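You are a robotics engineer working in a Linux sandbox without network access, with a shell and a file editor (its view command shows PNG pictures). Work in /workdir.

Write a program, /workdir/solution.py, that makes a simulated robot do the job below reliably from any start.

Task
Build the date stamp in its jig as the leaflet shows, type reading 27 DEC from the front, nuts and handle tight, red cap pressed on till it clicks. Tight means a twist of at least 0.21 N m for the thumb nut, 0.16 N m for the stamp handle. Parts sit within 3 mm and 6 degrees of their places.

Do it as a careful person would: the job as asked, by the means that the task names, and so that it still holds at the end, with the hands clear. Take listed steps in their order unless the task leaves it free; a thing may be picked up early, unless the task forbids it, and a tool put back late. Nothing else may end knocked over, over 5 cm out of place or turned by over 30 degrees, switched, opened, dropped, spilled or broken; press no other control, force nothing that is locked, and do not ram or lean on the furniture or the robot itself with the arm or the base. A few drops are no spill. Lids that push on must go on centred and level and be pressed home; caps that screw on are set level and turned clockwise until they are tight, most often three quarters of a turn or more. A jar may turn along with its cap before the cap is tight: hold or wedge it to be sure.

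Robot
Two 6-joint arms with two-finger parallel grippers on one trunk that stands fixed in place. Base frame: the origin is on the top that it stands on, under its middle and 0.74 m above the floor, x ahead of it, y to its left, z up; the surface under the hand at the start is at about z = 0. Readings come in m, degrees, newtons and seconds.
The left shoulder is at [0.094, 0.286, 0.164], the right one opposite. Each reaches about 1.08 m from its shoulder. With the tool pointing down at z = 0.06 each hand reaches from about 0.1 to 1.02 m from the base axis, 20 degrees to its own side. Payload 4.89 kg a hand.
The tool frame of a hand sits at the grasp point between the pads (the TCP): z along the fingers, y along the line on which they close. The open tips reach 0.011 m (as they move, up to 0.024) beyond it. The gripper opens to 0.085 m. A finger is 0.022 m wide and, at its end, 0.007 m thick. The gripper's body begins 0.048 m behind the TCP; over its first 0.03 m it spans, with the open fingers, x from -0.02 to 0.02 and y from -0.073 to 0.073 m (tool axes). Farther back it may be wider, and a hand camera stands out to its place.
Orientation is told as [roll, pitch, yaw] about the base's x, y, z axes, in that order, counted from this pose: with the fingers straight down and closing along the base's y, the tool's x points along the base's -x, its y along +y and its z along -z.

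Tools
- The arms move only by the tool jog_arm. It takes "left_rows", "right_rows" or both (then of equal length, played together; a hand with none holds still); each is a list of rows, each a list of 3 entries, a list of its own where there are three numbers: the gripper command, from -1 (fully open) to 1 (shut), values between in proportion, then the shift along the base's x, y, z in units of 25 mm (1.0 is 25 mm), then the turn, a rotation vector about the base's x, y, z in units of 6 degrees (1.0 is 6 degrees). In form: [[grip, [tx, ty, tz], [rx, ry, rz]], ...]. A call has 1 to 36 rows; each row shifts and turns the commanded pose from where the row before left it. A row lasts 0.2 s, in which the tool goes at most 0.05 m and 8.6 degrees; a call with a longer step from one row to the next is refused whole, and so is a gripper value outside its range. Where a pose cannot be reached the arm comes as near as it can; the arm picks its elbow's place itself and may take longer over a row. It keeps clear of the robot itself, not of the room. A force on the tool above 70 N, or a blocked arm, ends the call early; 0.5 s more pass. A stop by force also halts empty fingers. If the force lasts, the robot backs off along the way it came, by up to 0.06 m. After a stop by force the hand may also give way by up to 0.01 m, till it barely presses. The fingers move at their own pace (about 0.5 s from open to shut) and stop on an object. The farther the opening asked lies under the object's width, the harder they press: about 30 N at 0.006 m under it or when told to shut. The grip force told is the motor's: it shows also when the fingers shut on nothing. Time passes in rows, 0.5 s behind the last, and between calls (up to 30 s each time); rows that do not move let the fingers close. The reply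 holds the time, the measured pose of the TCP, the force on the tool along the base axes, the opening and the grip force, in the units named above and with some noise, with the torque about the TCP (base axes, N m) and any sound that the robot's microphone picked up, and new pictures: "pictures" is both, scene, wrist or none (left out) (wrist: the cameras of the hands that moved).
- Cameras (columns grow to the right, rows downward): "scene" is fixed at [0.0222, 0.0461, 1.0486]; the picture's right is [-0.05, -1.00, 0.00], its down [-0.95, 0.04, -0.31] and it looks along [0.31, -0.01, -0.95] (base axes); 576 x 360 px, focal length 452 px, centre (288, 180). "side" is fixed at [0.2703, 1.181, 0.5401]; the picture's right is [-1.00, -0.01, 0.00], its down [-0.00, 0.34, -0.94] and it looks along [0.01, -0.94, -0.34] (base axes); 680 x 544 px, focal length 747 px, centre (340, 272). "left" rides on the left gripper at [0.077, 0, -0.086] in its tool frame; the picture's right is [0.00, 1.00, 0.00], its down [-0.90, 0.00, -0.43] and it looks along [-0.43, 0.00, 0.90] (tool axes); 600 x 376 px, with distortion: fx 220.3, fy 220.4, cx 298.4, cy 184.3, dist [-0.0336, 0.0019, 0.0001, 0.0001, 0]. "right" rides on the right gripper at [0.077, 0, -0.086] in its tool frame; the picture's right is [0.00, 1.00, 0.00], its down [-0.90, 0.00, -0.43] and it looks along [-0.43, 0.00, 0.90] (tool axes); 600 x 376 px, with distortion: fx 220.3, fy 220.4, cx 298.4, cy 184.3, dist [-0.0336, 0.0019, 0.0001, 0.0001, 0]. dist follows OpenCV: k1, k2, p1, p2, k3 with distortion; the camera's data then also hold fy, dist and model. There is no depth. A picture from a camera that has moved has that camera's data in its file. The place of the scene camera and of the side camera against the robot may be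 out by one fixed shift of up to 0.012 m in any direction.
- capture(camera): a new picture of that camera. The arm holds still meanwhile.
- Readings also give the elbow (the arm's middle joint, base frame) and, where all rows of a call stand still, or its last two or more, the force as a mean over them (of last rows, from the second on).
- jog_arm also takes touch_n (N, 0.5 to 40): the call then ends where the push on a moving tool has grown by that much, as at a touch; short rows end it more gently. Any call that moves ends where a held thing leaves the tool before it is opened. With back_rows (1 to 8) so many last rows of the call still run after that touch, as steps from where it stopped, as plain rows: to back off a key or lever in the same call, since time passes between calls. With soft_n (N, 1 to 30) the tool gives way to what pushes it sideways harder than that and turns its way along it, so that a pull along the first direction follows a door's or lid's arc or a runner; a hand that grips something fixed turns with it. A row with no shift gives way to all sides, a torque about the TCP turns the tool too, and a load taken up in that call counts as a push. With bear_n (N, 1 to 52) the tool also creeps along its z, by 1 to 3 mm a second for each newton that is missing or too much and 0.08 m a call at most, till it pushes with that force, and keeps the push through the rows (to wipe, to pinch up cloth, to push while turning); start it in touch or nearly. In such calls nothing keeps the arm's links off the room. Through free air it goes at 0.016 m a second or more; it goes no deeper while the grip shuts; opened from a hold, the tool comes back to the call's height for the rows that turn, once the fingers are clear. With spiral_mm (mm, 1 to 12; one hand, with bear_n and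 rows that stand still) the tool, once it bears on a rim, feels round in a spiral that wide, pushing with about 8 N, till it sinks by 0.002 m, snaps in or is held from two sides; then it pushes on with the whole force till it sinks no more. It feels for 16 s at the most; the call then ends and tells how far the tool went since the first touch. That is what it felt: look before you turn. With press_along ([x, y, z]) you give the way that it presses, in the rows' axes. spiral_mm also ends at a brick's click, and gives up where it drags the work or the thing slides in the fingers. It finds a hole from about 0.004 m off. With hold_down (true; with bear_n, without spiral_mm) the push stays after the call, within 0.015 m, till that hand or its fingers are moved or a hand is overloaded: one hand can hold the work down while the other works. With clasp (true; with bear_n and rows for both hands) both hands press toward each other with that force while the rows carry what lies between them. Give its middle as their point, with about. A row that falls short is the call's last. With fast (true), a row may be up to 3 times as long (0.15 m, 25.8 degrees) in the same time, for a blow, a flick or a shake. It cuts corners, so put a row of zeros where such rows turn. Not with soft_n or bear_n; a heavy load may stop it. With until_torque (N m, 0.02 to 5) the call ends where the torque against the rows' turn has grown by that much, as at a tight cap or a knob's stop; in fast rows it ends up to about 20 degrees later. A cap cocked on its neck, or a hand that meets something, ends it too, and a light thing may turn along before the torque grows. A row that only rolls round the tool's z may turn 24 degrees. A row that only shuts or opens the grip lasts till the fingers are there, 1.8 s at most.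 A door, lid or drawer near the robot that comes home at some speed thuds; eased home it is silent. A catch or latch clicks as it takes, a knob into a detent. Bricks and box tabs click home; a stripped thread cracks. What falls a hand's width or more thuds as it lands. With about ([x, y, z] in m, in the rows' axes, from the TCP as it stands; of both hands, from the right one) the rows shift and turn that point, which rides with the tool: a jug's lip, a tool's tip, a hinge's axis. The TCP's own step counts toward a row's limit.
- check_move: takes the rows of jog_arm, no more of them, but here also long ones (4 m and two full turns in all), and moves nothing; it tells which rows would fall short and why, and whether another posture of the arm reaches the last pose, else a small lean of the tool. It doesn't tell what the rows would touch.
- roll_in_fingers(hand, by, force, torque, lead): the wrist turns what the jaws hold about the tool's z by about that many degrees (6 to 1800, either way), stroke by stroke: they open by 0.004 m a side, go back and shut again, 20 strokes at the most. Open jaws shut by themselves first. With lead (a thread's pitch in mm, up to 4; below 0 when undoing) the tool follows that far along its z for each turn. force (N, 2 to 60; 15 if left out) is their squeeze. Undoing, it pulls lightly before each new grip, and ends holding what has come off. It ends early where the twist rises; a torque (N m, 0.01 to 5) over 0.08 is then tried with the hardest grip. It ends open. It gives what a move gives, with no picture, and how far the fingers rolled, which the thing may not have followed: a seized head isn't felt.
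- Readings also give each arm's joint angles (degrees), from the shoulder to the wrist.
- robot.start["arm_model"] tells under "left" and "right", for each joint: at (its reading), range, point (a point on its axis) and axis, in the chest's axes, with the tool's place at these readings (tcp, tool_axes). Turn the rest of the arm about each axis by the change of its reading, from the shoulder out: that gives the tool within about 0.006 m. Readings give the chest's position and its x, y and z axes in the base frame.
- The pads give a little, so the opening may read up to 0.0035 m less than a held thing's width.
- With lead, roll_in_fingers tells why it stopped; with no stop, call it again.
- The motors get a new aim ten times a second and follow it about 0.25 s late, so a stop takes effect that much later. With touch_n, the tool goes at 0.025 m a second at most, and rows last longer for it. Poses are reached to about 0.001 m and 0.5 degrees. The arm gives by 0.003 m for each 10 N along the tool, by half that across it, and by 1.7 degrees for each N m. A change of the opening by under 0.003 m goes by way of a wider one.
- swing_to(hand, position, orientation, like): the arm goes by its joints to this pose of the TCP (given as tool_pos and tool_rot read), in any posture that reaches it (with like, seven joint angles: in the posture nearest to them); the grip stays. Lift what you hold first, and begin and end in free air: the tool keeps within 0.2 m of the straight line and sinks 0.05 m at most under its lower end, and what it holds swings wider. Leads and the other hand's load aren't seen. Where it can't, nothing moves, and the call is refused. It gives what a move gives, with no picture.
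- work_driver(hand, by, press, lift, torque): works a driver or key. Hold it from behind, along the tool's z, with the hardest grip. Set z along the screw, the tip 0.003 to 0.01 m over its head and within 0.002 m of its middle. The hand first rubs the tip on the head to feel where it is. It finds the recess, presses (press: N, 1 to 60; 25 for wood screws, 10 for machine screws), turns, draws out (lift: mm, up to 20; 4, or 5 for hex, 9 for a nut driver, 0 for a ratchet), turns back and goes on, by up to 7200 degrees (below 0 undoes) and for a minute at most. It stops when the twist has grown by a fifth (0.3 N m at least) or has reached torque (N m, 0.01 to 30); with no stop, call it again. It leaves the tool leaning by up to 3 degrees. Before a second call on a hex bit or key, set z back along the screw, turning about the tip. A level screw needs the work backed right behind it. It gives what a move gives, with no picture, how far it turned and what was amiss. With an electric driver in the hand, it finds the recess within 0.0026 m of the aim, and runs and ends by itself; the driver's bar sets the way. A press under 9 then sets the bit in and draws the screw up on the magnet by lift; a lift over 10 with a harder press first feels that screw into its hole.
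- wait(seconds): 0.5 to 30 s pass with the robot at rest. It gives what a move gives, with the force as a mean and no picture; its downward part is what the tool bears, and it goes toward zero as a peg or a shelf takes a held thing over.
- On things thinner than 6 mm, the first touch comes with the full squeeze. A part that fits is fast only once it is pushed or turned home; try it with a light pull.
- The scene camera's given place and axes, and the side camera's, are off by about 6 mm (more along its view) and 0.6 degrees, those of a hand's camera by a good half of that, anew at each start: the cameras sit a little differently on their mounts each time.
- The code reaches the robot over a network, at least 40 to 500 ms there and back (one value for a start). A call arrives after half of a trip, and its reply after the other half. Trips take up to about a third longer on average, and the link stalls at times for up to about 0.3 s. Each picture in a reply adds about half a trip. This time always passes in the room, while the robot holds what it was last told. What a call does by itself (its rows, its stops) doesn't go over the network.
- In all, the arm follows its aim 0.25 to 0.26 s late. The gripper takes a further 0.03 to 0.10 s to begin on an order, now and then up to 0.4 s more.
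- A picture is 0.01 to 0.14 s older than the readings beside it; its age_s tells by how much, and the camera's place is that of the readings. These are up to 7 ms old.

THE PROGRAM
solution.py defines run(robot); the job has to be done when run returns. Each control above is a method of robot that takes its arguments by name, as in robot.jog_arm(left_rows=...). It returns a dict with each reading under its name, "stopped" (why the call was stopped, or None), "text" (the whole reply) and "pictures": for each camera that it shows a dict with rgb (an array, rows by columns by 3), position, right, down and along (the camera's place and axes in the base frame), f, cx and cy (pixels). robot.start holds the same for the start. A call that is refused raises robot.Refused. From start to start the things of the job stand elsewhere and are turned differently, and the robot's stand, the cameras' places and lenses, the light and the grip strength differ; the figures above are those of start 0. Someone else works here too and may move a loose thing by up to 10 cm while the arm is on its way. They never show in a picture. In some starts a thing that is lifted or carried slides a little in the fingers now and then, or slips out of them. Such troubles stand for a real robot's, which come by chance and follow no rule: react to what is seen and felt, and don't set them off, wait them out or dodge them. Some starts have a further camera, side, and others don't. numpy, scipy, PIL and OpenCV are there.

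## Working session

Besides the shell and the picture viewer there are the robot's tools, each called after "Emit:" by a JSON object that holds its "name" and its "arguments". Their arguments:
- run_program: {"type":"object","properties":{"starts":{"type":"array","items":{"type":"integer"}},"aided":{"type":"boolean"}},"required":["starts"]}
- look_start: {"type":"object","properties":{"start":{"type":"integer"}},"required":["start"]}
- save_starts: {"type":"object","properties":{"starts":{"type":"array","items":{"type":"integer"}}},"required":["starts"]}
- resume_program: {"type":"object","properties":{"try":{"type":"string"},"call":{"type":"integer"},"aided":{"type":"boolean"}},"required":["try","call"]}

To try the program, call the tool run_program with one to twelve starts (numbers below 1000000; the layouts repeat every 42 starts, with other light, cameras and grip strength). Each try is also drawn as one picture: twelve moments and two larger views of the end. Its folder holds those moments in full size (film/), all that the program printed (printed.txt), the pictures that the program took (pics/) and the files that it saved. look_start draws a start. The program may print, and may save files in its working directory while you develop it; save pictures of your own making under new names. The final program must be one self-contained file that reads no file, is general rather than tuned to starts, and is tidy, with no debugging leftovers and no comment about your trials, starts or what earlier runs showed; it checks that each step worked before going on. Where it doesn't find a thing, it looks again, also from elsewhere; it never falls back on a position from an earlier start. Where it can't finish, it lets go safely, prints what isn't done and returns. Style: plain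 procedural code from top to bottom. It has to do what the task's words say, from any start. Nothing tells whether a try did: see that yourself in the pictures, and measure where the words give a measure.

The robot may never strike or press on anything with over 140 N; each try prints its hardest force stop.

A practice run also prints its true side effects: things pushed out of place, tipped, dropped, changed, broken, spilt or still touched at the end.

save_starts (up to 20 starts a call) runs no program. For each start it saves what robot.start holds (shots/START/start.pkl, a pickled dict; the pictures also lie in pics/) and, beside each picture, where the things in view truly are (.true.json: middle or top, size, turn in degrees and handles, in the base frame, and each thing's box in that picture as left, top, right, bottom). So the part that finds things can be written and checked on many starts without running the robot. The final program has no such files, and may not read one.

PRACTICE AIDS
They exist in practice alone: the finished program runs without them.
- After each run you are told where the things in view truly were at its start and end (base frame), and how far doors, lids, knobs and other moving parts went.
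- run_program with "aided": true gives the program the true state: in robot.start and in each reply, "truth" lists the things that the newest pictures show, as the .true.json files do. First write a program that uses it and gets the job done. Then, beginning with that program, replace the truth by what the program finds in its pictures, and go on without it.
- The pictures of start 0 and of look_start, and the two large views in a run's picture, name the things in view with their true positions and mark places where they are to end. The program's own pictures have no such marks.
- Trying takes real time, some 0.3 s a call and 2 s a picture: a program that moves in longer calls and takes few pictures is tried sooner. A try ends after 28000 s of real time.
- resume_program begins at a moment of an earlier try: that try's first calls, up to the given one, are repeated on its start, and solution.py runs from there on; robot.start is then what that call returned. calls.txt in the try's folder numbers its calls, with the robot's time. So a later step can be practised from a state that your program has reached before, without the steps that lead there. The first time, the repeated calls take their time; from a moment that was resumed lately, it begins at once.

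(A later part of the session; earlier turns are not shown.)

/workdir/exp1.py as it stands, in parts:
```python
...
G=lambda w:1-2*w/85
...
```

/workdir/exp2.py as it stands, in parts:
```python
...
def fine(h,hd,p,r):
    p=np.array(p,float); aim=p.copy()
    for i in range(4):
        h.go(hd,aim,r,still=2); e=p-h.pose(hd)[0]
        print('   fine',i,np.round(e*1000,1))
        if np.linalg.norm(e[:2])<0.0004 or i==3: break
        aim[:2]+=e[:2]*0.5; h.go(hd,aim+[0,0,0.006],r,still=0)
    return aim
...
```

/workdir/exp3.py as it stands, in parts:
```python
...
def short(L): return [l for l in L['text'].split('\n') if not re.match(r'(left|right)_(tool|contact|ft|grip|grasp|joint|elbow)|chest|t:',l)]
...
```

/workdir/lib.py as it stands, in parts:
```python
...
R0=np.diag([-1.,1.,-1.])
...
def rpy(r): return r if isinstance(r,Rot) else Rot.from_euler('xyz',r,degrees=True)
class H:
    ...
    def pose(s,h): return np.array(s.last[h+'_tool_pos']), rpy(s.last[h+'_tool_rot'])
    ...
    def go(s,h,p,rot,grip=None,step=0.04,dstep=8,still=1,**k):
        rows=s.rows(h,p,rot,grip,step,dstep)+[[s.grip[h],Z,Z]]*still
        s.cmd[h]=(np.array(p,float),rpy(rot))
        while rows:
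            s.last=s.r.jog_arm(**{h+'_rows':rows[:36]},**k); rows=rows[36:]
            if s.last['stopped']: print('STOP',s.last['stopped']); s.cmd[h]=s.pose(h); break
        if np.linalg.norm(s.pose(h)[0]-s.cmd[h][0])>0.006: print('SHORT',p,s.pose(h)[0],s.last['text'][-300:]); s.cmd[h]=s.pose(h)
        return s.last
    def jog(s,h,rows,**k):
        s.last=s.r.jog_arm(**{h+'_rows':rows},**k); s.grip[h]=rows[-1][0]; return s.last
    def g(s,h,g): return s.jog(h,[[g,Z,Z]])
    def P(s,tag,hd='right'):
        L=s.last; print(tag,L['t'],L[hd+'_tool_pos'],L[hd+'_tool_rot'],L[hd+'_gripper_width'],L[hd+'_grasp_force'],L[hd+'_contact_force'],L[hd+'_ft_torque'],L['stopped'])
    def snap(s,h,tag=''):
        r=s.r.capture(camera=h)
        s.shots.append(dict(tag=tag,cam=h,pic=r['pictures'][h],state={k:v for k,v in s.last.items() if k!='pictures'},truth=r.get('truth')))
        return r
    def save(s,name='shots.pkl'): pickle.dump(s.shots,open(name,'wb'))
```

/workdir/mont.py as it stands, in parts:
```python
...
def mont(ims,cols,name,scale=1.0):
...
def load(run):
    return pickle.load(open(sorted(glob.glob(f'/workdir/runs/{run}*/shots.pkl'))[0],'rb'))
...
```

Emit:
{"name": "resume_program", "arguments": {"try": "009_start26", "call": 151, "aided": true}}

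```text
start 26: the program ran to its end; ended at 438 s after 41 calls; force stops 0; side effects: none; picture: runs/010_start26/film.png
truly, at the start (base frame, m): type block letter c middle [0.347, 0.336, 0.026], turned -97.0 degrees; type block seven middle [0.27, 0.159, 0.02], turned 75.0 degrees; type block letter e middle [0.334, 0.222, 0.026], turned -97.0 degrees; type block two middle [0.367, 0.409, 0.02], turned -153.0 degrees; type block letter d middle [0.398, 0.253, 0.026], turned -97.0 degrees; stamp top plate middle [0.47, -0.098, 0.011], turned 67.0 degrees; thumb nut middle [0.343, -0.155, 0.016], turned 59.0 degrees; thumb nut middle [0.33, -0.205, 0.016], turned -90.0 degrees; stamp handle middle [0.33, -0.265, 0.045], turned -90.0 degrees; red handle cap middle [0.33, -0.323, 0.016], turned -90.0 degrees; date stamp leaflet middle [0.639, -0.216, 0.133], turned -92.0 degrees; type block letter n middle [0.403, 0.291, 0.026], turned -97.0 degrees; stamp frame middle [0.36, 0.045, 0.048], turned -90.0 degrees; green staff t-shirt middle [0.607, 0.193, 0.044]; blue stamp jig middle [0.36, 0.045, 0.014], turned -90.0 degrees; type block one middle [0.339, 0.26, 0.026], turned -97.0 degrees
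truly, at the end (base frame, m): type block letter c middle [0.361, -0.009, 0.034], turned -90.0 degrees; type block seven middle [0.395, 0.059, 0.041], turned -50.0 degrees; type block letter e middle [0.333, 0.222, 0.026], turned -97.0 degrees; type block two middle [0.36, 0.097, 0.034], turned -90.0 degrees; type block letter d middle [0.361, 0.039, 0.034], turned -90.0 degrees; stamp top plate middle [0.361, 0.044, 0.064], turned 90.0 degrees; thumb nut middle [0.361, -0.037, 0.069], turned 26.0 degrees; thumb nut middle [0.36, 0.127, 0.069], turned -95.0 degrees; stamp handle middle [0.33, -0.265, 0.045], turned -90.0 degrees; red handle cap middle [0.33, -0.323, 0.016], turned -90.0 degrees; stamp frame middle [0.36, 0.045, 0.048], turned -90.0 degrees; stamp parts board middle [0.36, -0.235, 0.011], turned -90.0 degrees; blue stamp jig middle [0.36, 0.045, 0.014], turned -90.0 degrees; type block letter n middle [0.402, 0.291, 0.026], turned -97.0 degrees; type block one middle [0.337, 0.26, 0.026], turned -97.0 degrees; type case middle [0.369, 0.276, 0.013], turned -97.0 degrees
out the tool's z of: [10.0, -330.0]"] 157.3 9
back 376.9 [0.3602, 0.1274, 0.0943] [-0.1, -0.3, 179.9] 0.0281 22.7 [-0.1, -0.5, 1.5] [0.0, -0.03, 0.0] None
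stroke 380.0 [0.36, 0.1268, 0.0934] [-0.1, -0.2, -108.6] 0.0281 22.8 [-0.4, 0.7, 3.1] [0.01, 0.0, 0.04] None
    ["right joints allow a turn about the tool's z of: [10.0, -330.0]"] 157.4 6
back 384.8 [0.3597, 0.1268, 0.0926] [-0.3, -0.5, -180.0] 0.0271 22.6 [-0.6, -0.4, 0.4] [-0.02, -0.02, 0.02] None
stroke 387.8 [0.3598, 0.1269, 0.0919] [-0.1, -0.4, -108.5] 0.0271 23.0 [1.0, -0.6, -0.1] [-0.01, -0.01, 0.04] None
    ["right joints allow a turn about the tool's z of: [10.0, -330.0]"] 157.4 5
back 392.7 [0.3593, 0.1271, 0.0917] [0.0, -0.2, 179.8] 0.0271 22.6 [-0.6, -0.1, 0.3] [-0.07, -0.01, 0.01] None
stroke 395.7 [0.3603, 0.1267, 0.0908] [0.0, -0.3, -108.3] 0.0271 22.8 [0.4, -0.2, 0.1] [0.02, -0.03, 0.02] None
    ["right joints allow a turn about the tool's z of: [10.0, -330.0]"] 157.2 10
back 400.6 [0.36, 0.1272, 0.0898] [-0.2, -0.3, 179.7] 0.0276 22.9 [-0.1, 0.8, -0.2] [0.01, -0.03, 0.02] None
stroke 403.6 [0.3594, 0.1271, 0.0891] [-0.2, -0.3, -108.2] 0.0276 22.5 [-0.7, 0.1, 0.1] [-0.02, -0.02, -0.02] None
    ["right joints allow a turn about the tool's z of: [10.0, -330.0]"] 157.0 11
back 408.4 [0.3598, 0.1272, 0.0891] [0.0, -0.4, 179.8] 0.0261 22.9 [-0.3, -0.6, 0.9] [0.01, -0.04, 0.03] None
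stroke 411.5 [0.3604, 0.127, 0.0886] [0.0, -0.4, -108.3] 0.0261 22.3 [0.1, -0.6, 2.9] [0.02, 0.01, 0.04] None
    ["right joints allow a turn about the tool's z of: [10.0, -330.0]"] 157.2 12
back 416.3 [0.36, 0.1271, 0.0885] [-0.2, -0.4, 180.0] 0.0281 22.2 [-0.7, -1.0, 0.2] [-0.01, 0.04, 0.0] None
stroke 418.2 [0.36, 0.1273, 0.0882] [-0.2, -0.4, 59.4] 0.0281 22.6 [-0.7, 0.0, -0.2] [0.01, 0.01, -0.04] stopped in row 6 (right hand): the torque grew by the amount asked; the commanded pose is now the measured one
    ["right joints allow a turn about the tool's z of: [180.0, -160.0]", 'stopped in row 6 (right hand): the torque grew by the amount asked; the commanded pose is now the measured one'] -10.5 5
roll {'by': 360, 'lead': 1.0, 'torque': 0.28} 434.9 [0.3596, 0.127, 0.0866] [0.0, -0.3, -26.9] 0.0418 0.1 [0.1, -0.2, 0.1] [0.01, 0.01, 0.0] the twist at the wrist rose to the torque asked for
     ['left_mean force: [0.04, 0.06, 0.25]', 'right_mean force: [-0.03, 0.0, -0.11]', 'fingers rolled: 141.0', 'strokes: 3', 'stopped: the twist at the wrist rose to the torque asked for'] 75.9 real 32
real 202.52408838272095
```

```bash
cd /workdir; head -42 runs/010_start26/printed.txt | cut -c1-260 | tail -34; tail -2 runs/010_start26/calls.txt; cat > exp4.py <<'E'
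import sys, os, time
sys.path.insert(0,'/workdir')
import lib, numpy as np
from lib import Z, rpy, R0
from exp1 import G, truth
from exp2 import fine
from exp3 import short
def run(robot):
    t0=time.time()
    h=lib.H(robot); J=np.array([0.3605,0.0445]); hd='right'
    def roll(**k):
        t=time.time(); h.last=robot.roll_in_fingers(hand=hd,**k); h.P('roll %s'%k,hd); print('    ',short(h.last),h.last['right_joint angles'][-1],'real',round(time.time()-t)); h.cmd[hd]=h.pose(hd); h.grip[hd]=G(h.last[hd+'_gripper_width']*1000)
    c=[0.33,-0.265]; x=0
    h.go(hd,[c[0],c[1],0.16],[0,0,90],grip=G(55))
    h.go(hd,[c[0],c[1],0.008+0.045+0.023],[0,0,90],still=2); h.g(hd,1); h.P('grip',hd); gp,gr=h.pose(hd); off=gr.inv().apply(np.array([c[0],c[1],0.008])-gp); off[1]=0
    h.go(hd,[c[0],c[1],0.17],[0,0,90]); h.snap(hd)
    tgt=np.array([J[0],J[1]-x/1000,0.062])-rpy([0,0,180]).apply(off); print('seat at',tgt)
    h.go(hd,[tgt[0],tgt[1],0.17],[0,0,180]); aim=fine(h,hd,tgt+[0,0,0.018],[0,0,180]); h.snap(hd)
    h.go(hd,aim+[0,0,-0.02],[0,0,180],step=0.002,still=0,touch_n=4); h.P('on',hd); print('   left',np.round((h.pose(hd)[0]-tgt)*1000,1))
    for k in range(12):
        t=time.time()
        h.jog(hd,[[1,[0,0,-0.04/15],[0,0,-4]]]*12,until_torque=0.08); h.P('stroke')
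        if h.last['stopped']: break
        h.jog(hd,[[G(44),Z,Z]]*2+[[G(44),Z,[0,0,4]]]*12+[[1,Z,Z]]*3)
    roll(by=360,lead=1.0,torque=0.22)
    h.go(hd,h.cmd[hd][0]+[0,0,0.06],h.cmd[hd][1],grip=G(50)); h.go(hd,[0.33,-0.1,0.19],[0,0,0]); h.snap(hd)
    c=[0.33,-0.323]
    h.go(hd,[c[0],c[1],0.16],[0,0,0],grip=G(50))
    h.go(hd,[c[0],c[1],0.008+0.002+0.0233],[0,0,0],still=2); h.g(hd,1); h.P('grip',hd); gp,gr=h.pose(hd); off=gr.inv().apply(np.array([c[0],c[1],0.008])-gp); off[1]=0
    h.go(hd,[c[0],c[1],0.18],[0,0,0]); h.snap(hd)
    tgt=np.array([J[0],J[1],0.062+0.066])-off; print('seat at',tgt)
    h.go(hd,[tgt[0],tgt[1],0.18],[0,0,0]); aim=fine(h,hd,tgt+[0,0,0.012],[0,0,0]); h.snap(hd)
    h.go(hd,aim+[0,0,-0.02],[0,0,0],step=0.001,still=0,touch_n=4); h.P('on',hd); print('   left',np.round((h.pose(hd)[0]-tgt)*1000,1),short(h.last))
    for i in range(14):
        h.jog(hd,[[1,[0,0,-0.04],Z],[1,Z,Z],[1,Z,Z]]); h.P('press'); print('   ',round((h.pose(hd)[0]-tgt)[2]*1000,1),short(h.last)[1:],[k for k in h.last if not k.startswith(('left','right','chest'))])
        if h.last['right_contact_force'][2]>35: break
    h.snap(hd); h.g(hd,G(50)); h.cmd[hd]=h.pose(hd)
    h.go(hd,[tgt[0],tgt[1],0.2],[0,0,0]); h.snap(hd); h.go(hd,[0.33,-0.08,0.16],[0,0,-90]); h.snap(hd)
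    h.save(); print('real',time.time()-t0)
E
cp exp4.py solution.py
```

```text
left_joint angles: [-18.4, -21.8, 0.0, 112.3, 90.5, 90.0, -18.2]
left_elbow: [-0.0891, 0.3636, 0.5586]
right_tool_pos: [0.3593, -0.0371, 0.0953]
right_tool_rot: [0.6, 0.9, -120.0]
right_contact_force: [-0.2, 0.7, -0.6]
right_mean force: [-0.06, 0.12, 0.03]
right_ft_torque: [0.03, 0.0, -0.01]
right_gripper_width: 0.0405
right_grasp_force: 0.1
right_joint angles: [36.1, 8.2, 0.0, 121.3, 130.5, 90.2, 156.1]
right_elbow: [0.1048, -0.3798, 0.5852]
chest position: [-0.0001, -0.0, 0.1641]
chest axes: [[1.0, 0.0, 0.0], [0.0, 1.0, 0.0], [0.0, 0.0, 1.0]]
fingers rolled: 1110.0
strokes: 7
roll {'by': 180, 'lead': 1.0, 'torque': 0.28} 326.4 [0.3591, -0.0374, 0.0949] [0.7, 1.0, -120.1] 0.0405 0.0 [0.0, 0.2, -1.0] [-0.01, 0.0, 0.01] None
     ['left_mean force: [0.06, -0.04, -0.11]', 'right_mean force: [-0.14, 0.11, 0.08]', 'fingers rolled: 180.0', 'strokes: 2'] 156.2 real 23
shut 327.4 [0.3591, -0.0374, 0.095] [0.7, 1.1, -120.1] 0.0258 22.7 [-0.5, -0.6, 0.4] [0.04, 0.01, -0.03] None
turn 328.6 [0.3592, -0.0379, 0.0951] [0.7, 1.1, -122.9] 0.0258 22.7 [0.2, 1.8, -0.1] [0.02, -0.01, 0.04] None
['left_mean force: [0.27, 0.09, 0.14]', 'right_mean force: [0.41, 1.8, 0.05]', "right joints allow a turn about the tool's z of: [10.0, -330.0]"]
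turn 330.6 [0.3589, -0.0374, 0.0957] [0.7, 1.1, -125.7] 0.0258 22.6 [-0.5, 0.1, -0.2] [-0.03, -0.05, 0.02] None
['left_mean force: [-0.03, -0.31, 0.04]', 'right_mean force: [0.37, 0.88, 0.2]', "right joints allow a turn about the tool's z of: [10.0, -330.0]"]
turn 331.8 [0.3588, -0.0374, 0.0952] [0.7, 1.1, -128.8] 0.0258 22.1 [0.1, -0.5, -0.4] [0.09, 0.02, -0.01] None
['left_mean force: [0.19, 0.06, -0.05]', 'right_mean force: [0.06, -0.09, -0.07]', "right joints allow a turn about the tool's z of: [10.0, -340.0]"]
turn 333.1 [0.3588, -0.0374, 0.0953] [0.7, 1.1, -131.8] 0.0258 22.2 [-0.3, 0.5, -0.9] [0.0, -0.01, 0.01] None
['left_mean force: [-0.17, 0.32, -0.31]', 'right_mean force: [-0.13, 0.28, -0.07]', "right joints allow a turn about the tool's z of: [0.0, -340.0]"]
grip 346.8 [0.3298, -0.2044, 0.0371] [0.1, -0.4, 89.5] 0.0279 22.5 [0.5, -0.3, -0.2] [0.02, -0.01, 0.0] None
seat at [0.35969863 0.127      0.09109471]
   fine 0 [ 0.1 -2.5 -0. ]
   fine 1 [-0.2 -1.2 -0.3]
   fine 2 [-0.1  1.  -0.2]
   fine 3 [-0.2  0.1  0.1]
STOP stopped in row 9 (right hand): the force on the tool changed by as much as was asked; the commanded pose now lies on the row's line, as far along as the tool got
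on 361.2 [0.36, 0.1267, 0.0966] [0.0, -0.4, 179.9] 0.0279 22.8 [0.6, 0.8, 1.2] [0.02, 0.04, -0.03] stopped in row 9 (right hand): the force on the tool changed by as much as was asked; the commanded pose now lies on the row's line, as far along as the tool got
191 438.1 s jog_arm
192 438.2 s capture
```

Emit:
{"name": "resume_program", "arguments": {"try": "010_start26", "call": 191, "aided": true}}

```text
start 26: the program ran to its end; ended at 573 s after 61 calls; force stops 0; side effects: none; picture: runs/011_start26/film.png
truly, at the start (base frame, m): type block letter c middle [0.347, 0.336, 0.026], turned -97.0 degrees; type block seven middle [0.27, 0.159, 0.02], turned 75.0 degrees; type block letter e middle [0.334, 0.222, 0.026], turned -97.0 degrees; type block two middle [0.367, 0.409, 0.02], turned -153.0 degrees; type block letter d middle [0.398, 0.253, 0.026], turned -97.0 degrees; stamp top plate middle [0.47, -0.098, 0.011], turned 67.0 degrees; thumb nut middle [0.343, -0.155, 0.016], turned 59.0 degrees; thumb nut middle [0.33, -0.205, 0.016], turned -90.0 degrees; stamp handle middle [0.33, -0.265, 0.045], turned -90.0 degrees; red handle cap middle [0.33, -0.323, 0.016], turned -90.0 degrees; date stamp leaflet middle [0.639, -0.216, 0.133], turned -92.0 degrees; type block letter n middle [0.403, 0.291, 0.026], turned -97.0 degrees; stamp frame middle [0.36, 0.045, 0.048], turned -90.0 degrees; green staff t-shirt middle [0.607, 0.193, 0.044]; blue stamp jig middle [0.36, 0.045, 0.014], turned -90.0 degrees; type block one middle [0.339, 0.26, 0.026], turned -97.0 degrees
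truly, at the end (base frame, m): type block letter c middle [0.361, -0.008, 0.034], turned -90.0 degrees; type block seven middle [0.396, 0.059, 0.041], turned -49.0 degrees; type block letter e middle [0.333, 0.222, 0.026], turned -97.0 degrees; type block two middle [0.359, 0.098, 0.034], turned -89.0 degrees; type block letter d middle [0.36, 0.04, 0.034], turned -90.0 degrees; stamp top plate middle [0.36, 0.044, 0.064], turned 90.0 degrees; thumb nut middle [0.36, -0.037, 0.069], turned 26.0 degrees; thumb nut middle [0.36, 0.127, 0.069], turned 48.0 degrees; stamp handle middle [0.36, 0.044, 0.099], turned 2.0 degrees; red handle cap middle [0.36, 0.044, 0.137], turned -90.0 degrees; stamp frame middle [0.36, 0.045, 0.048], turned -90.0 degrees; blue stamp jig middle [0.36, 0.045, 0.014], turned -90.0 degrees; stamp parts board middle [0.36, -0.235, 0.011], turned -90.0 degrees; type block letter n middle [0.402, 0.291, 0.026], turned -97.0 degrees; type block one middle [0.337, 0.26, 0.026], turned -97.0 degrees; type block five middle [0.393, 0.215, 0.026], turned -97.0 degrees
-0.2 ['right_mean force: [-2.37, -1.86, 14.83]', "right joints allow a turn about the tool's z of: [130.0, -210.0]"] ['stopped', 'text', 't', 'truth', 'pictures']
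press 558.2 [0.36, 0.0442, 0.1519] [0.3, -0.2, 0.1] 0.0321 22.8 [-3.1, 0.6, 15.6] [-0.01, 0.04, -0.02] None
    -0.2 ['right_mean force: [-2.57, 0.41, 16.48]', "right joints allow a turn about the tool's z of: [130.0, -210.0]"] ['stopped', 'text', 't', 'truth', 'pictures']
press 559.5 [0.3603, 0.044, 0.1513] [0.4, -0.2, 0.1] 0.0321 22.6 [-2.8, -1.2, 17.8] [0.01, 0.08, 0.0] None
    -0.8 ['right_mean force: [-2.77, -0.12, 17.37]', "right joints allow a turn about the tool's z of: [130.0, -210.0]"] ['stopped', 'text', 't', 'truth', 'pictures']
press 560.7 [0.3602, 0.0442, 0.1512] [0.1, -0.3, 0.0] 0.0321 22.8 [-0.5, -3.3, 19.6] [-0.12, 0.02, 0.0] None
    -0.9 ['right_mean force: [-1.05, -3.22, 18.96]', "right joints allow a turn about the tool's z of: [130.0, -210.0]"] ['stopped', 'text', 't', 'truth', 'pictures']
press 561.9 [0.3602, 0.0443, 0.1511] [0.1, -0.4, 0.0] 0.0321 23.0 [0.0, -3.9, 20.8] [-0.1, 0.02, -0.01] None
    -1.0 ['right_mean force: [-0.92, -3.98, 21.23]', "right joints allow a turn about the tool's z of: [130.0, -210.0]"] ['stopped', 'text', 't', 'truth', 'pictures']
press 563.1 [0.3602, 0.0443, 0.1511] [0.1, -0.4, 0.0] 0.0321 22.3 [-0.5, -4.5, 24.6] [-0.18, 0.02, 0.0] None
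    -1.0 ['right_mean force: [-1.3, -3.94, 24.01]', "right joints allow a turn about the tool's z of: [130.0, -210.0]"] ['stopped', 'text', 't', 'truth', 'pictures']
press 564.4 [0.3602, 0.0444, 0.151] [0.1, -0.4, 0.0] 0.0321 23.1 [-1.4, -4.1, 26.1] [-0.18, 0.06, 0.0] None
    -1.1 ['right_mean force: [-1.78, -4.27, 25.92]', "right joints allow a turn about the tool's z of: [130.0, -210.0]"] ['stopped', 'text', 't', 'truth', 'pictures']
press 565.6 [0.3602, 0.0444, 0.1509] [0.1, -0.4, 0.0] 0.0321 23.2 [-2.2, -4.3, 27.7] [-0.18, 0.05, -0.02] None
    -1.2 ['right_mean force: [-2.19, -4.99, 28.2]', "right joints allow a turn about the tool's z of: [130.0, -210.0]"] ['stopped', 'text', 't', 'truth', 'pictures']
SHORT [np.float64(0.360344506478843), np.float64(0.0445), 0.2] [0.3592 0.0436 0.1869] .0501
right_grasp_force: 0.0
right_joint angles: [43.0, 10.1, 0.0, 102.9, 112.9, 89.6, 42.9]
right_elbow: [0.1086, -0.3638, 0.5847]
right joints allow a turn about the tool's z of: [130.0, -210.0]
chest position: [-0.0001, -0.0, 0.1641]
chest axes: [[1.0, 0.0, 0.0], [0.0, 1.0, 0.0], [0.0, 0.0, 1.0]]
real 268.6882734298706
```

```bash
cd /workdir; grep -v '^STOP' runs/011_start26/printed.txt | sed -e 's/stopped in row.*//' | cut -c1-220; python3 -c "
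from mont import *
S=load('011')
mont([s['pic']['rgb'][::-1,::-1][40:300,100:500] for s in S],4,'a.png')
"
```

```text
grip 455.8 [0.3312, -0.2657, 0.0762] [0.0, -0.3, 90.1] 0.0341 22.6 [1.0, -0.3, 0.7] [-0.01, -0.03, -0.01] None
seat at [0.36084499 0.0445     0.13020274]
   fine 0 [-2.8 -0.4  0.4]
   fine 1 [-1.3  0.5  0.5]
   fine 2 [-0.2  0.3  0.4]
on 468.6 [0.3609, 0.044, 0.1351] [-0.2, -0.2, -180.0] 0.0341 22.8 [1.0, 1.3, 0.4] [0.06, 0.02, -0.05] 
   left [ 0.1 -0.5  4.9]
stroke 471.7 [0.361, 0.0448, 0.1341] [0.0, -0.3, -108.1] 0.0341 22.6 [2.6, 0.4, -0.5] [-0.02, -0.1, 0.01] None
stroke 479.6 [0.3601, 0.0445, 0.133] [-0.1, -0.4, -108.2] 0.0341 22.9 [0.4, -0.7, -0.5] [0.04, -0.02, 0.01] None
stroke 487.4 [0.3603, 0.0444, 0.1319] [-0.1, -0.3, -107.8] 0.0336 22.4 [0.1, 0.9, -0.4] [0.0, -0.03, -0.01] None
stroke 495.3 [0.3602, 0.0441, 0.1301] [-0.2, -0.4, -108.1] 0.0336 23.0 [-1.6, 0.4, -0.2] [0.02, 0.0, 0.01] None
stroke 503.3 [0.3604, 0.0442, 0.1292] [-0.3, -0.2, -93.1] 0.0332 22.4 [-0.4, 0.2, 0.4] [0.03, 0.0, -0.27] 
roll {'by': 360, 'lead': 1.0, 'torque': 0.22} 523.0 [0.3602, 0.0444, 0.129] [0.0, 0.2, 82.1] 0.0504 0.1 [-0.7, 0.3, -0.1] [0.01, 0.0, 0.0] the twist at the wrist rose to the torque asked for
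     ['left_mean force: [0.16, -0.03, -0.2]', 'right_mean force: [-0.11, 0.22, 0.21]', 'fingers rolled: 2.0', 'strokes: 2', 'stopped: the twist at the wrist rose to the torque asked for'] -38.9 real 35
grip 532.8 [0.3298, -0.3216, 0.0321] [0.1, -0.1, 0.1] 0.0321 22.6 [0.5, -0.1, 0.8] [0.01, -0.03, -0.03] None
seat at [0.36034451 0.0445     0.15209783]
   fine 0 [-0.9 -1.1 -0.7]
   fine 1 [-0.8  0.  -0.4]
   fine 2 [-0.5  0.9 -0.7]
   fine 3 [-0.2  0.1 -0.6]
on 548.4 [0.3596, 0.0446, 0.1534] [0.1, -0.1, 0.1] 0.0321 22.6 [1.2, -0.1, 0.5] [0.01, 0.02, -0.01] 
   left [-0.7  0.1  1.3] ["right joints allow a turn about the tool's z of: [130.0, -210.0]", "
press 549.6 [0.3597, 0.0446, 0.1533] [0.2, -0.1, 0.1] 0.0321 22.7 [-0.8, 0.3, 1.5] [0.03, 0.03, 0.02] None
    1.2 ['right_mean force: [0.17, -0.04, 2.18]', "right joints allow a turn about the tool's z of: [130.0, -210.0]"] ['stopped', 'text', 't', 'truth', 'pictures']
press 550.9 [0.3597, 0.0446, 0.1533] [0.2, -0.1, 0.1] 0.0321 22.9 [0.3, 0.3, 2.2] [0.02, 0.02, 0.05] None
    1.2 ['right_mean force: [-0.03, -0.16, 2.28]', "right joints allow a turn about the tool's z of: [130.0, -210.0]"] ['stopped', 'text', 't', 'truth', 'pictures']
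press 552.1 [0.3598, 0.0441, 0.1532] [0.3, -0.1, 0.1] 0.0321 22.9 [0.0, 0.4, 5.1] [0.05, -0.01, 0.01] None
    1.1 ['right_mean force: [-0.28, 0.81, 5.03]', "right joints allow a turn about the tool's z of: [130.0, -210.0]"] ['stopped', 'text', 't', 'truth', 'pictures']
press 553.3 [0.3599, 0.0443, 0.152] [0.4, -0.1, 0.1] 0.0321 23.1 [-1.4, -0.8, 7.5] [0.1, 0.04, 0.01] None
    -0.1 ['right_mean force: [-0.56, -0.91, 7.34]', "right joints allow a turn about the tool's z of: [130.0, -210.0]", 'heard: snap'] ['stopped', 'text', 't', 'heard', 'truth', 'pictures']
press 554.5 [0.3599, 0.0443, 0.152] [0.4, -0.1, 0.1] 0.0321 22.9 [-0.5, -1.2, 7.4] [0.1, 0.01, -0.02] None
    -0.1 ['right_mean force: [-0.79, -0.83, 7.36]', "right joints allow a turn about the tool's z of: [130.0, -210.0]"] ['stopped', 'text', 't', 'truth', 'pictures']
press 555.8 [0.3599, 0.0442, 0.152] [0.5, -0.1, 0.1] 0.0321 23.1 [-1.2, 0.9, 8.9] [0.13, 0.04, -0.06] None
    -0.1 ['right_mean force: [-1.14, 0.75, 9.09]', "right joints allow a turn about the tool's z of: [130.0, -210.0]"] ['stopped', 'text', 't', 'truth', 'pictures']
press 557.0 [0.36, 0.0443, 0.1519] [0.2, -0.1, 0.0] 0.0321 22.9 [-2.3, -2.2, 14.4] [0.0, 0.1, -0.01] None
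    -0.2 ['right_mean force: [-2.37, -1.86, 14.83]', "right joints allow a turn about the tool's z of: [130.0, -210.0]"] ['stopped', 'text', 't', 'truth', 'pictures']
press 558.2 [0.36, 0.0442, 0.1519] [0.3, -0.2, 0.1] 0.0321 22.8 [-3.1, 0.6, 15.6] [-0.01, 0.04, -0.02] None
    -0.2 ['right_mean force: [-2.57, 0.41, 16.48]', "right joints allow a turn about the tool's z of: [130.0, -210.0]"] ['stopped', 'text', 't', 'truth', 'pictures']
press 559.5 [0.3603, 0.044, 0.1513] [0.4, -0.2, 0.1] 0.0321 22.6 [-2.8, -1.2, 17.8] [0.01, 0.08, 0.0] None
    -0.8 ['right_mean force: [-2.77, -0.12, 17.37]', "right joints allow a turn about the tool's z of: [130.0, -210.0]"] ['stopped', 'text', 't', 'truth', 'pictures']
press 560.7 [0.3602, 0.0442, 0.1512] [0.1, -0.3, 0.0] 0.0321 22.8 [-0.5, -3.3, 19.6] [-0.12, 0.02, 0.0] None
    -0.9 ['right_mean force: [-1.05, -3.22, 18.96]', "right joints allow a turn about the tool's z of: [130.0, -210.0]"] ['stopped', 'text', 't', 'truth', 'pictures']
press 561.9 [0.3602, 0.0443, 0.1511] [0.1, -0.4, 0.0] 0.0321 23.0 [0.0, -3.9, 20.8] [-0.1, 0.02, -0.01] None
    -1.0 ['right_mean force: [-0.92, -3.98, 21.23]', "right joints allow a turn about the tool's z of: [130.0, -210.0]"] ['stopped', 'text', 't', 'truth', 'pictures']
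press 563.1 [0.3602, 0.0443, 0.1511] [0.1, -0.4, 0.0] 0.0321 22.3 [-0.5, -4.5, 24.6] [-0.18, 0.02, 0.0] None
    -1.0 ['right_mean force: [-1.3, -3.94, 24.01]', "right joints allow a turn about the tool's z of: [130.0, -210.0]"] ['stopped', 'text', 't', 'truth', 'pictures']
press 564.4 [0.3602, 0.0444, 0.151] [0.1, -0.4, 0.0] 0.0321 23.1 [-1.4, -4.1, 26.1] [-0.18, 0.06, 0.0] None
    -1.1 ['right_mean force: [-1.78, -4.27, 25.92]', "right joints allow a turn about the tool's z of: [130.0, -210.0]"] ['stopped', 'text', 't', 'truth', 'pictures']
press 565.6 [0.3602, 0.0444, 0.1509] [0.1, -0.4, 0.0] 0.0321 23.2 [-2.2, -4.3, 27.7] [-0.18, 0.05, -0.02] None
    -1.2 ['right_mean force: [-2.19, -4.99, 28.2]', "right joints allow a turn about the tool's z of: [130.0, -210.0]"] ['stopped', 'text', 't', 'truth', 'pictures']
SHORT [np.float64(0.360344506478843), np.float64(0.0445), 0.2] [0.3592 0.0436 0.1869] .0501
right_grasp_force: 0.0
right_joint angles: [43.0, 10.1, 0.0, 102.9, 112.9, 89.6, 42.9]
right_elbow: [0.1086, -0.3638, 0.5847]
right joints allow a turn about the tool's z of: [130.0, -210.0]
chest position: [-0.0001, -0.0, 0.1641]
chest axes: [[1.0, 0.0, 0.0], [0.0, 1.0, 0.0], [0.0, 0.0, 1.0]]
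real 268.6882734298706
```

View /workdir/v/a.png

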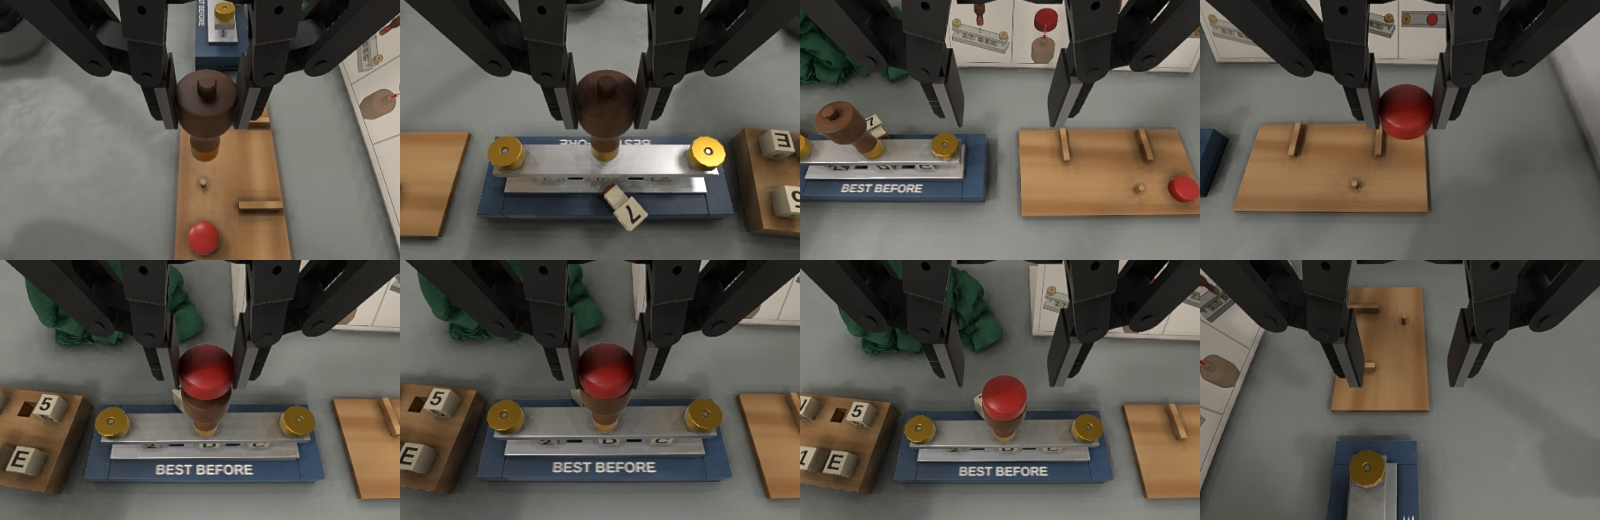

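```bash
cd /workdir; cat > exp5.py <<'E'
import sys, os, time, pickle
sys.path.insert(0,'/workdir')
import lib, numpy as np
from lib import Z, rpy, R0, Rot
def run(robot):
    t0=time.time(); print('begin',t0)
    h=lib.H(robot)
    for c in ('scene','side'):
        if c in robot.start['pictures']: h.shots.append(dict(tag='start',cam=c,pic=robot.start['pictures'][c],state=None,truth=None))
    PL,PR=[0.38,0.33,0.32],[0.38,-0.30,0.32]
    h.go('right',PR,Z); h.go('left',PL,Z)
    def campose(c,yaw,pitch):
        r=rpy([0,0,yaw])*rpy([0,pitch,0]); return np.array(c)-r.as_matrix()@R0@np.array([0.077,0,-0.086]),r
    for hd,s,P in (('left',1,PL),('right',-1,PR)):
        h.snap(hd,'survey')
        for c,yaw,pitch in (([0.30,s*0.36,0.36],0,22),([0.28,s*0.10,0.36],0,22),([0.30,s*0.10,0.38],0,0)):
            h.go(hd,*campose(c,yaw,pitch),still=2); h.snap(hd,'survey')
        h.go(hd,P,Z)
    h.go('left',[0.33,0.0,0.30],[0,0,0]); h.go('left',[0.3,-0.02,0.3],[0,0,90]);h.go('left',[0.3,-0.08,0.22],[0,0,90])
    h.go('right',[0.33,-0.27,0.33],[0,0,90]); h.go('right',[0.30,-0.24,0.30],rpy([0,0,90])*rpy([0,-50,0])); h.snap('right','gripper')
    h.go('left',[0.3,-0.08,0.22],[0,0,0],grip=0); h.snap('right','gripper'); h.g('left',-1); h.snap('right','gripper'); h.g('left',0.5); h.snap('right','gripper')
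    h.go('right',PR,Z); h.go('left',PL,Z,grip=-1)
    rng=np.random.default_rng(int(abs(robot.start['left_tool_pos'][0])*1e4)); out=[]
    h.go('left',[0.36,0.30,0.15],Z,grip=0); h.go('right',[0.36,-0.30,0.15],Z,grip=0)
    print('probe',time.time()-t0)
    for i in range(40):
        hd=('left','right')[i%2]; s=1 if hd=='left' else -1
        p=np.array([rng.uniform(0.08,0.26),s*rng.uniform(-0.05,0.57),rng.uniform(0.02,0.12)])
        lean=rng.choice([0,15,30,45,60]); az=np.arctan2(p[1]-s*0.42,p[0]-0.06)+rng.uniform(-1.5,1.5)
        r=Rot.from_rotvec(lean*np.array([-np.sin(az),np.cos(az),0]),degrees=True)*rpy([0,0,rng.uniform(-140,140)])
        p0,r0=h.cmd[hd]; w=(r*r0.inv()).as_rotvec(degrees=True); d=p-p0
        rows=[[0,Z,list(w/6/6)]]*6+[[0,list(d/30/0.025),Z]]*30
        res=robot.check_move(**{hd+'_rows':rows})
        out.append((hd,rows,res['text']))
    pickle.dump((out,{k:v for k,v in h.last.items() if k!='pictures'},robot.start['arm_model']),open('probe.pkl','wb'))
    h.save(); print('real',time.time()-t0)
E
cp exp5.py solution.py
```

```text
(no output)
```

Emit:
{"name": "run_program", "arguments": {"starts": [8,35,38,27,29,34]}}

```text
start 8: the program ran to its end; ended at 51 s after 74 calls; force stops 0; side effects: none; picture: runs/012_start8/film.png
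truly, at the start (base frame, m): type block letter c middle [0.33, 0.347, 0.026], turned -90.0 degrees; type block seven middle [0.456, 0.266, 0.01], turned 10.0 degrees; type block letter e middle [0.33, 0.233, 0.026], turned -90.0 degrees; type block two middle [0.279, 0.161, 0.02], turned 97.0 degrees; type block letter d middle [0.39, 0.271, 0.026], turned -90.0 degrees; stamp top plate middle [0.257, -0.266, 0.011], turned 97.0 degrees; thumb nut middle [0.35, -0.161, 0.016], turned 88.0 degrees; thumb nut middle [0.33, -0.205, 0.016], turned -90.0 degrees; stamp handle middle [0.33, -0.265, 0.045], turned -90.0 degrees; red handle cap middle [0.33, -0.323, 0.016], turned -90.0 degrees; type block letter n middle [0.39, 0.309, 0.026], turned -90.0 degrees; date stamp leaflet middle [0.615, -0.196, 0.133], turned -101.0 degrees; green staff t-shirt middle [0.607, 0.193, 0.044]; type block five middle [0.39, 0.233, 0.026], turned -90.0 degrees; type case middle [0.36, 0.29, 0.013], turned -90.0 degrees; type block one middle [0.33, 0.271, 0.026], turned -90.0 degrees
truly, at the end (base frame, m): type block letter c middle [0.33, 0.347, 0.026], turned -90.0 degrees; type block seven middle [0.456, 0.266, 0.01], turned 10.0 degrees; type block letter e middle [0.33, 0.233, 0.026], turned -90.0 degrees; type block two middle [0.279, 0.161, 0.02], turned 97.0 degrees; type block letter d middle [0.39, 0.271, 0.026], turned -90.0 degrees; stamp top plate middle [0.257, -0.266, 0.011], turned 97.0 degrees; thumb nut middle [0.35, -0.161, 0.016], turned 88.0 degrees; thumb nut middle [0.33, -0.205, 0.016], turned -90.0 degrees; stamp handle middle [0.33, -0.265, 0.045], turned -90.0 degrees; red handle cap middle [0.33, -0.323, 0.016], turned -90.0 degrees; type block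 letter n middle [0.39, 0.309, 0.026], turned -90.0 degrees; type block one middle [0.33, 0.271, 0.026], turned -90.0 degrees; type case middle [0.36, 0.29, 0.013], turned -90.0 degrees; type block five middle [0.39, 0.233, 0.026], turned -90.0 degrees; stamp parts board middle [0.36, -0.235, 0.011], turned -90.0 degrees; date stamp leaflet middle [0.615, -0.196, 0.133], turned -101.0 degrees
begin 1797870295.7824607
probe 69.60311722755432
real 86.02562546730042

start 35: the program ran to its end; ended at 55 s after 74 calls; force stops 0; side effects: none; picture: runs/012_start35/film.png
truly, at the start (base frame, m): type block letter c middle [0.33, 0.247, 0.026], turned -90.0 degrees; type block seven middle [0.269, 0.12, 0.02], turned 171.0 degrees; type block letter e middle [0.33, 0.133, 0.026], turned -90.0 degrees; type block two middle [0.465, 0.154, 0.01], turned -159.0 degrees; type block letter d middle [0.39, 0.171, 0.026], turned -90.0 degrees; stamp top plate middle [0.488, -0.174, 0.011], turned 73.0 degrees; thumb nut middle [0.338, -0.222, 0.016], turned -153.0 degrees; thumb nut middle [0.33, -0.305, 0.016], turned -90.0 degrees; stamp handle middle [0.33, -0.365, 0.045], turned -90.0 degrees; red handle cap middle [0.342, -0.461, 0.012], turned 92.0 degrees; date stamp leaflet middle [0.644, -0.334, 0.133], turned -91.0 degrees; green staff t-shirt middle [0.607, 0.093, 0.044]; type block letter n middle [0.39, 0.209, 0.026], turned -90.0 degrees; type block five middle [0.39, 0.133, 0.026], turned -90.0 degrees; stamp parts board middle [0.36, -0.335, 0.011], turned -90.0 degrees; stamp frame middle [0.36, -0.055, 0.048], turned -90.0 degrees
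truly, at the end (base frame, m): type block letter c middle [0.33, 0.247, 0.026], turned -90.0 degrees; type block seven middle [0.269, 0.12, 0.02], turned 171.0 degrees; type block letter e middle [0.33, 0.133, 0.026], turned -90.0 degrees; type block two middle [0.465, 0.154, 0.01], turned -159.0 degrees; type block letter d middle [0.39, 0.171, 0.026], turned -90.0 degrees; stamp top plate middle [0.488, -0.174, 0.011], turned 73.0 degrees; thumb nut middle [0.338, -0.222, 0.016], turned -153.0 degrees; thumb nut middle [0.33, -0.305, 0.016], turned -90.0 degrees; stamp handle middle [0.33, -0.365, 0.045], turned -90.0 degrees; red handle cap middle [0.342, -0.461, 0.012], turned 92.0 degrees; stamp parts board middle [0.36, -0.335, 0.011], turned -90.0 degrees; type block letter n middle [0.39, 0.209, 0.026], turned -90.0 degrees; type case middle [0.36, 0.19, 0.013], turned -90.0 degrees; type block one middle [0.33, 0.171, 0.026], turned -90.0 degrees; type block five middle [0.39, 0.133, 0.026], turned -90.0 degrees; stamp frame middle [0.36, -0.055, 0.048], turned -90.0 degrees
begin 1797870269.6088092
probe 73.11761093139648
real 92.97067213058472

start 38: the program ran to its end; ended at 66 s after 74 calls; force stops 0; side effects: none; picture: runs/012_start38/film.png
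truly, at the start (base frame, m): type block letter c middle [0.18, 0.297, 0.026], turned -90.0 degrees; type block seven middle [0.316, 0.264, 0.02], turned -18.0 degrees; type block letter e middle [0.18, 0.183, 0.026], turned -90.0 degrees; type block two middle [0.229, 0.137, 0.012], turned -79.0 degrees; type block letter d middle [0.24, 0.221, 0.026], turned -90.0 degrees; stamp top plate middle [0.316, -0.301, 0.015], turned 114.0 degrees; thumb nut middle [0.178, -0.211, 0.016], turned -177.0 degrees; thumb nut middle [0.18, -0.255, 0.016], turned -90.0 degrees; stamp handle middle [0.18, -0.315, 0.045], turned -90.0 degrees; red handle cap middle [0.19, -0.364, 0.016], turned 178.0 degrees; date stamp leaflet middle [0.491, -0.262, 0.133], turned -88.0 degrees; green staff t-shirt middle [0.457, 0.143, 0.044]; type block letter n middle [0.24, 0.259, 0.026], turned -90.0 degrees; type block five middle [0.24, 0.183, 0.026], turned -90.0 degrees; type case middle [0.21, 0.24, 0.013], turned -90.0 degrees; type block one middle [0.18, 0.221, 0.026], turned -90.0 degrees
truly, at the end (base frame, m): type block letter c middle [0.18, 0.297, 0.026], turned -90.0 degrees; type block seven middle [0.316, 0.264, 0.02], turned -18.0 degrees; type block letter e middle [0.18, 0.183, 0.026], turned -90.0 degrees; type block two middle [0.229, 0.137, 0.012], turned -79.0 degrees; type block letter d middle [0.24, 0.221, 0.026], turned -90.0 degrees; stamp top plate middle [0.316, -0.301, 0.015], turned 114.0 degrees; thumb nut middle [0.178, -0.211, 0.016], turned -177.0 degrees; thumb nut middle [0.18, -0.255, 0.016], turned -90.0 degrees; stamp handle middle [0.18, -0.315, 0.045], turned -90.0 degrees; red handle cap middle [0.19, -0.364, 0.016], turned 178.0 degrees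; date stamp leaflet middle [0.491, -0.262, 0.133], turned -88.0 degrees; type block letter n middle [0.24, 0.259, 0.026], turned -90.0 degrees; type block five middle [0.24, 0.183, 0.026], turned -90.0 degrees; stamp parts board middle [0.21, -0.285, 0.011], turned -90.0 degrees; type case middle [0.21, 0.24, 0.013], turned -90.0 degrees; green staff t-shirt middle [0.457, 0.143, 0.044]
begin 1797870298.3913713
probe 78.62768650054932
real 106.67301273345947

start 27: the program ran to its end; ended at 68 s after 74 calls; force stops 0; side effects: none; picture: runs/012_start27/film.png
truly, at the start (base frame, m): type block letter c middle [0.206, 0.282, 0.026], turned -69.0 degrees; type block seven middle [0.128, 0.116, 0.02], turned -163.0 degrees; type block letter e middle [0.246, 0.175, 0.026], turned -69.0 degrees; type block two middle [0.36, 0.03, 0.02], turned -41.0 degrees; type block letter d middle [0.289, 0.232, 0.026], turned -69.0 degrees; stamp top plate middle [0.148, -0.266, 0.011], turned 66.0 degrees; thumb nut middle [0.235, -0.213, 0.012], turned 57.0 degrees; thumb nut middle [0.23, -0.305, 0.016], turned -90.0 degrees; stamp handle middle [0.23, -0.365, 0.045], turned -90.0 degrees; red handle cap middle [0.204, -0.492, 0.008], turned -170.0 degrees; date stamp leaflet middle [0.532, -0.309, 0.133], turned -92.0 degrees; green staff t-shirt middle [0.507, 0.093, 0.044]; type block five middle [0.302, 0.196, 0.026], turned -69.0 degrees; stamp frame middle [0.26, -0.055, 0.048], turned -90.0 degrees; type block letter n middle [0.275, 0.267, 0.026], turned -69.0 degrees; blue stamp jig middle [0.26, -0.055, 0.014], turned -90.0 degrees
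truly, at the end (base frame, m): type block letter c middle [0.206, 0.282, 0.026], turned -69.0 degrees; type block seven middle [0.128, 0.116, 0.02], turned -163.0 degrees; type block letter e middle [0.246, 0.175, 0.026], turned -69.0 degrees; type block two middle [0.36, 0.03, 0.02], turned -41.0 degrees; type block letter d middle [0.289, 0.232, 0.026], turned -69.0 degrees; stamp top plate middle [0.148, -0.266, 0.011], turned 66.0 degrees; thumb nut middle [0.235, -0.213, 0.012], turned 57.0 degrees; thumb nut middle [0.23, -0.305, 0.016], turned -90.0 degrees; stamp handle middle [0.23, -0.365, 0.045], turned -90.0 degrees; red handle cap middle [0.204, -0.492, 0.008], turned -170.0 degrees; type block letter n middle [0.275, 0.267, 0.026], turned -69.0 degrees; type block five middle [0.302, 0.196, 0.026], turned -69.0 degrees; date stamp leaflet middle [0.532, -0.309, 0.133], turned -92.0 degrees; stamp parts board middle [0.26, -0.335, 0.011], turned -90.0 degrees; type case middle [0.254, 0.239, 0.013], turned -69.0 degrees; type block one middle [0.232, 0.211, 0.026], turned -69.0 degrees
begin 1797870269.5558727
probe 85.11836957931519
real 113.98491430282593

start 29: the program ran to its end; ended at 59 s after 74 calls; force stops 0; side effects: none; picture: runs/012_start29/film.png
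truly, at the start (base frame, m): type block letter c middle [0.277, 0.252, 0.026], turned -75.0 degrees; type block seven middle [0.486, 0.228, 0.02], turned 95.0 degrees; type block letter e middle [0.307, 0.142, 0.026], turned -75.0 degrees; type block two middle [0.436, 0.156, 0.02], turned -5.0 degrees; type block letter d middle [0.355, 0.195, 0.026], turned -75.0 degrees; stamp top plate middle [0.202, -0.458, 0.011], turned 86.0 degrees; thumb nut middle [0.28, -0.247, 0.016], turned -90.0 degrees; thumb nut middle [0.28, -0.305, 0.016], turned -90.0 degrees; stamp handle middle [0.28, -0.365, 0.045], turned -90.0 degrees; red handle cap middle [0.269, -0.433, 0.016], turned 24.0 degrees; date stamp leaflet middle [0.55, -0.349, 0.133], turned -90.0 degrees; green staff t-shirt middle [0.557, 0.093, 0.044]; type block five middle [0.365, 0.158, 0.026], turned -75.0 degrees; type block letter n middle [0.345, 0.231, 0.026], turned -75.0 degrees; type case middle [0.321, 0.205, 0.013], turned -75.0 degrees; type block one middle [0.297, 0.179, 0.026], turned -75.0 degrees
truly, at the end (base frame, m): type block letter c middle [0.277, 0.252, 0.026], turned -75.0 degrees; type block seven middle [0.486, 0.228, 0.02], turned 95.0 degrees; type block letter e middle [0.307, 0.142, 0.026], turned -75.0 degrees; type block two middle [0.436, 0.156, 0.02], turned -5.0 degrees; type block letter d middle [0.355, 0.195, 0.026], turned -75.0 degrees; stamp top plate middle [0.202, -0.458, 0.011], turned 86.0 degrees; thumb nut middle [0.28, -0.247, 0.016], turned -90.0 degrees; thumb nut middle [0.28, -0.305, 0.016], turned -90.0 degrees; stamp handle middle [0.28, -0.365, 0.045], turned -90.0 degrees; red handle cap middle [0.269, -0.433, 0.016], turned 24.0 degrees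; type block letter n middle [0.345, 0.231, 0.026], turned -75.0 degrees; stamp parts board middle [0.31, -0.335, 0.011], turned -90.0 degrees; type case middle [0.321, 0.205, 0.013], turned -75.0 degrees; type block one middle [0.297, 0.179, 0.026], turned -75.0 degrees; type block five middle [0.365, 0.158, 0.026], turned -75.0 degrees; date stamp leaflet middle [0.55, -0.349, 0.133], turned -90.0 degrees
begin 1797870267.7097843
probe 75.63337826728821
real 99.37115383148193

start 34: the program ran to its end; ended at 54 s after 74 calls; force stops 0; side effects: none; picture: runs/012_start34/film.png
truly, at the start (base frame, m): type block letter c middle [0.247, 0.186, 0.026], turned -85.0 degrees; type block seven middle [0.341, -0.003, 0.02], turned -115.0 degrees; type block letter e middle [0.258, 0.073, 0.026], turned -85.0 degrees; type block two middle [0.176, -0.042, 0.02], turned -133.0 degrees; type block letter d middle [0.314, 0.116, 0.026], turned -85.0 degrees; stamp top plate middle [0.244, -0.564, 0.011], turned 8.0 degrees; thumb nut middle [0.23, -0.297, 0.016], turned -90.0 degrees; thumb nut middle [0.235, -0.363, 0.016], turned 46.0 degrees; stamp handle middle [0.23, -0.415, 0.045], turned -90.0 degrees; red handle cap middle [0.219, -0.467, 0.016], turned 102.0 degrees; green staff t-shirt middle [0.507, 0.043, 0.044]; type block five middle [0.318, 0.078, 0.026], turned -85.0 degrees; date stamp leaflet middle [0.503, -0.432, 0.133], turned -80.0 degrees; type block letter n middle [0.311, 0.154, 0.026], turned -85.0 degrees; type case middle [0.283, 0.132, 0.013], turned -85.0 degrees; stamp parts board middle [0.26, -0.385, 0.011], turned -90.0 degrees
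truly, at the end (base frame, m): type block letter c middle [0.247, 0.186, 0.026], turned -85.0 degrees; type block seven middle [0.341, -0.003, 0.02], turned -115.0 degrees; type block letter e middle [0.258, 0.073, 0.026], turned -85.0 degrees; type block two middle [0.176, -0.042, 0.02], turned -133.0 degrees; type block letter d middle [0.314, 0.116, 0.026], turned -85.0 degrees; stamp top plate middle [0.244, -0.564, 0.011], turned 8.0 degrees; thumb nut middle [0.23, -0.297, 0.016], turned -90.0 degrees; thumb nut middle [0.235, -0.363, 0.016], turned 46.0 degrees; stamp handle middle [0.23, -0.415, 0.045], turned -90.0 degrees; red handle cap middle [0.219, -0.467, 0.016], turned 102.0 degrees; stamp parts board middle [0.26, -0.385, 0.011], turned -90.0 degrees; type block letter n middle [0.311, 0.154, 0.026], turned -85.0 degrees; date stamp leaflet middle [0.503, -0.432, 0.133], turned -80.0 degrees; type case middle [0.283, 0.132, 0.013], turned -85.0 degrees; type block one middle [0.254, 0.111, 0.026], turned -85.0 degrees; stamp frame middle [0.26, -0.105, 0.048], turned -90.0 degrees
begin 1797870269.7480397
probe 74.50790500640869
real 94.08323788642883
```

```bash
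cd /workdir; grep -h -E '^(begin|probe|real|SHORT|STOP)' runs/01[2-7]*/printed.txt | cut -c1-100
```

```text
begin 1797870269.5558727
probe 85.11836957931519
real 113.98491430282593
begin 1797870267.7097843
probe 75.63337826728821
real 99.37115383148193
begin 1797870269.7480397
probe 74.50790500640869
real 94.08323788642883
begin 1797870269.6088092
probe 73.11761093139648
real 92.97067213058472
begin 1797870298.3913713
probe 78.62768650054932
real 106.67301273345947
begin 1797870295.7824607
probe 69.60311722755432
real 86.02562546730042
```

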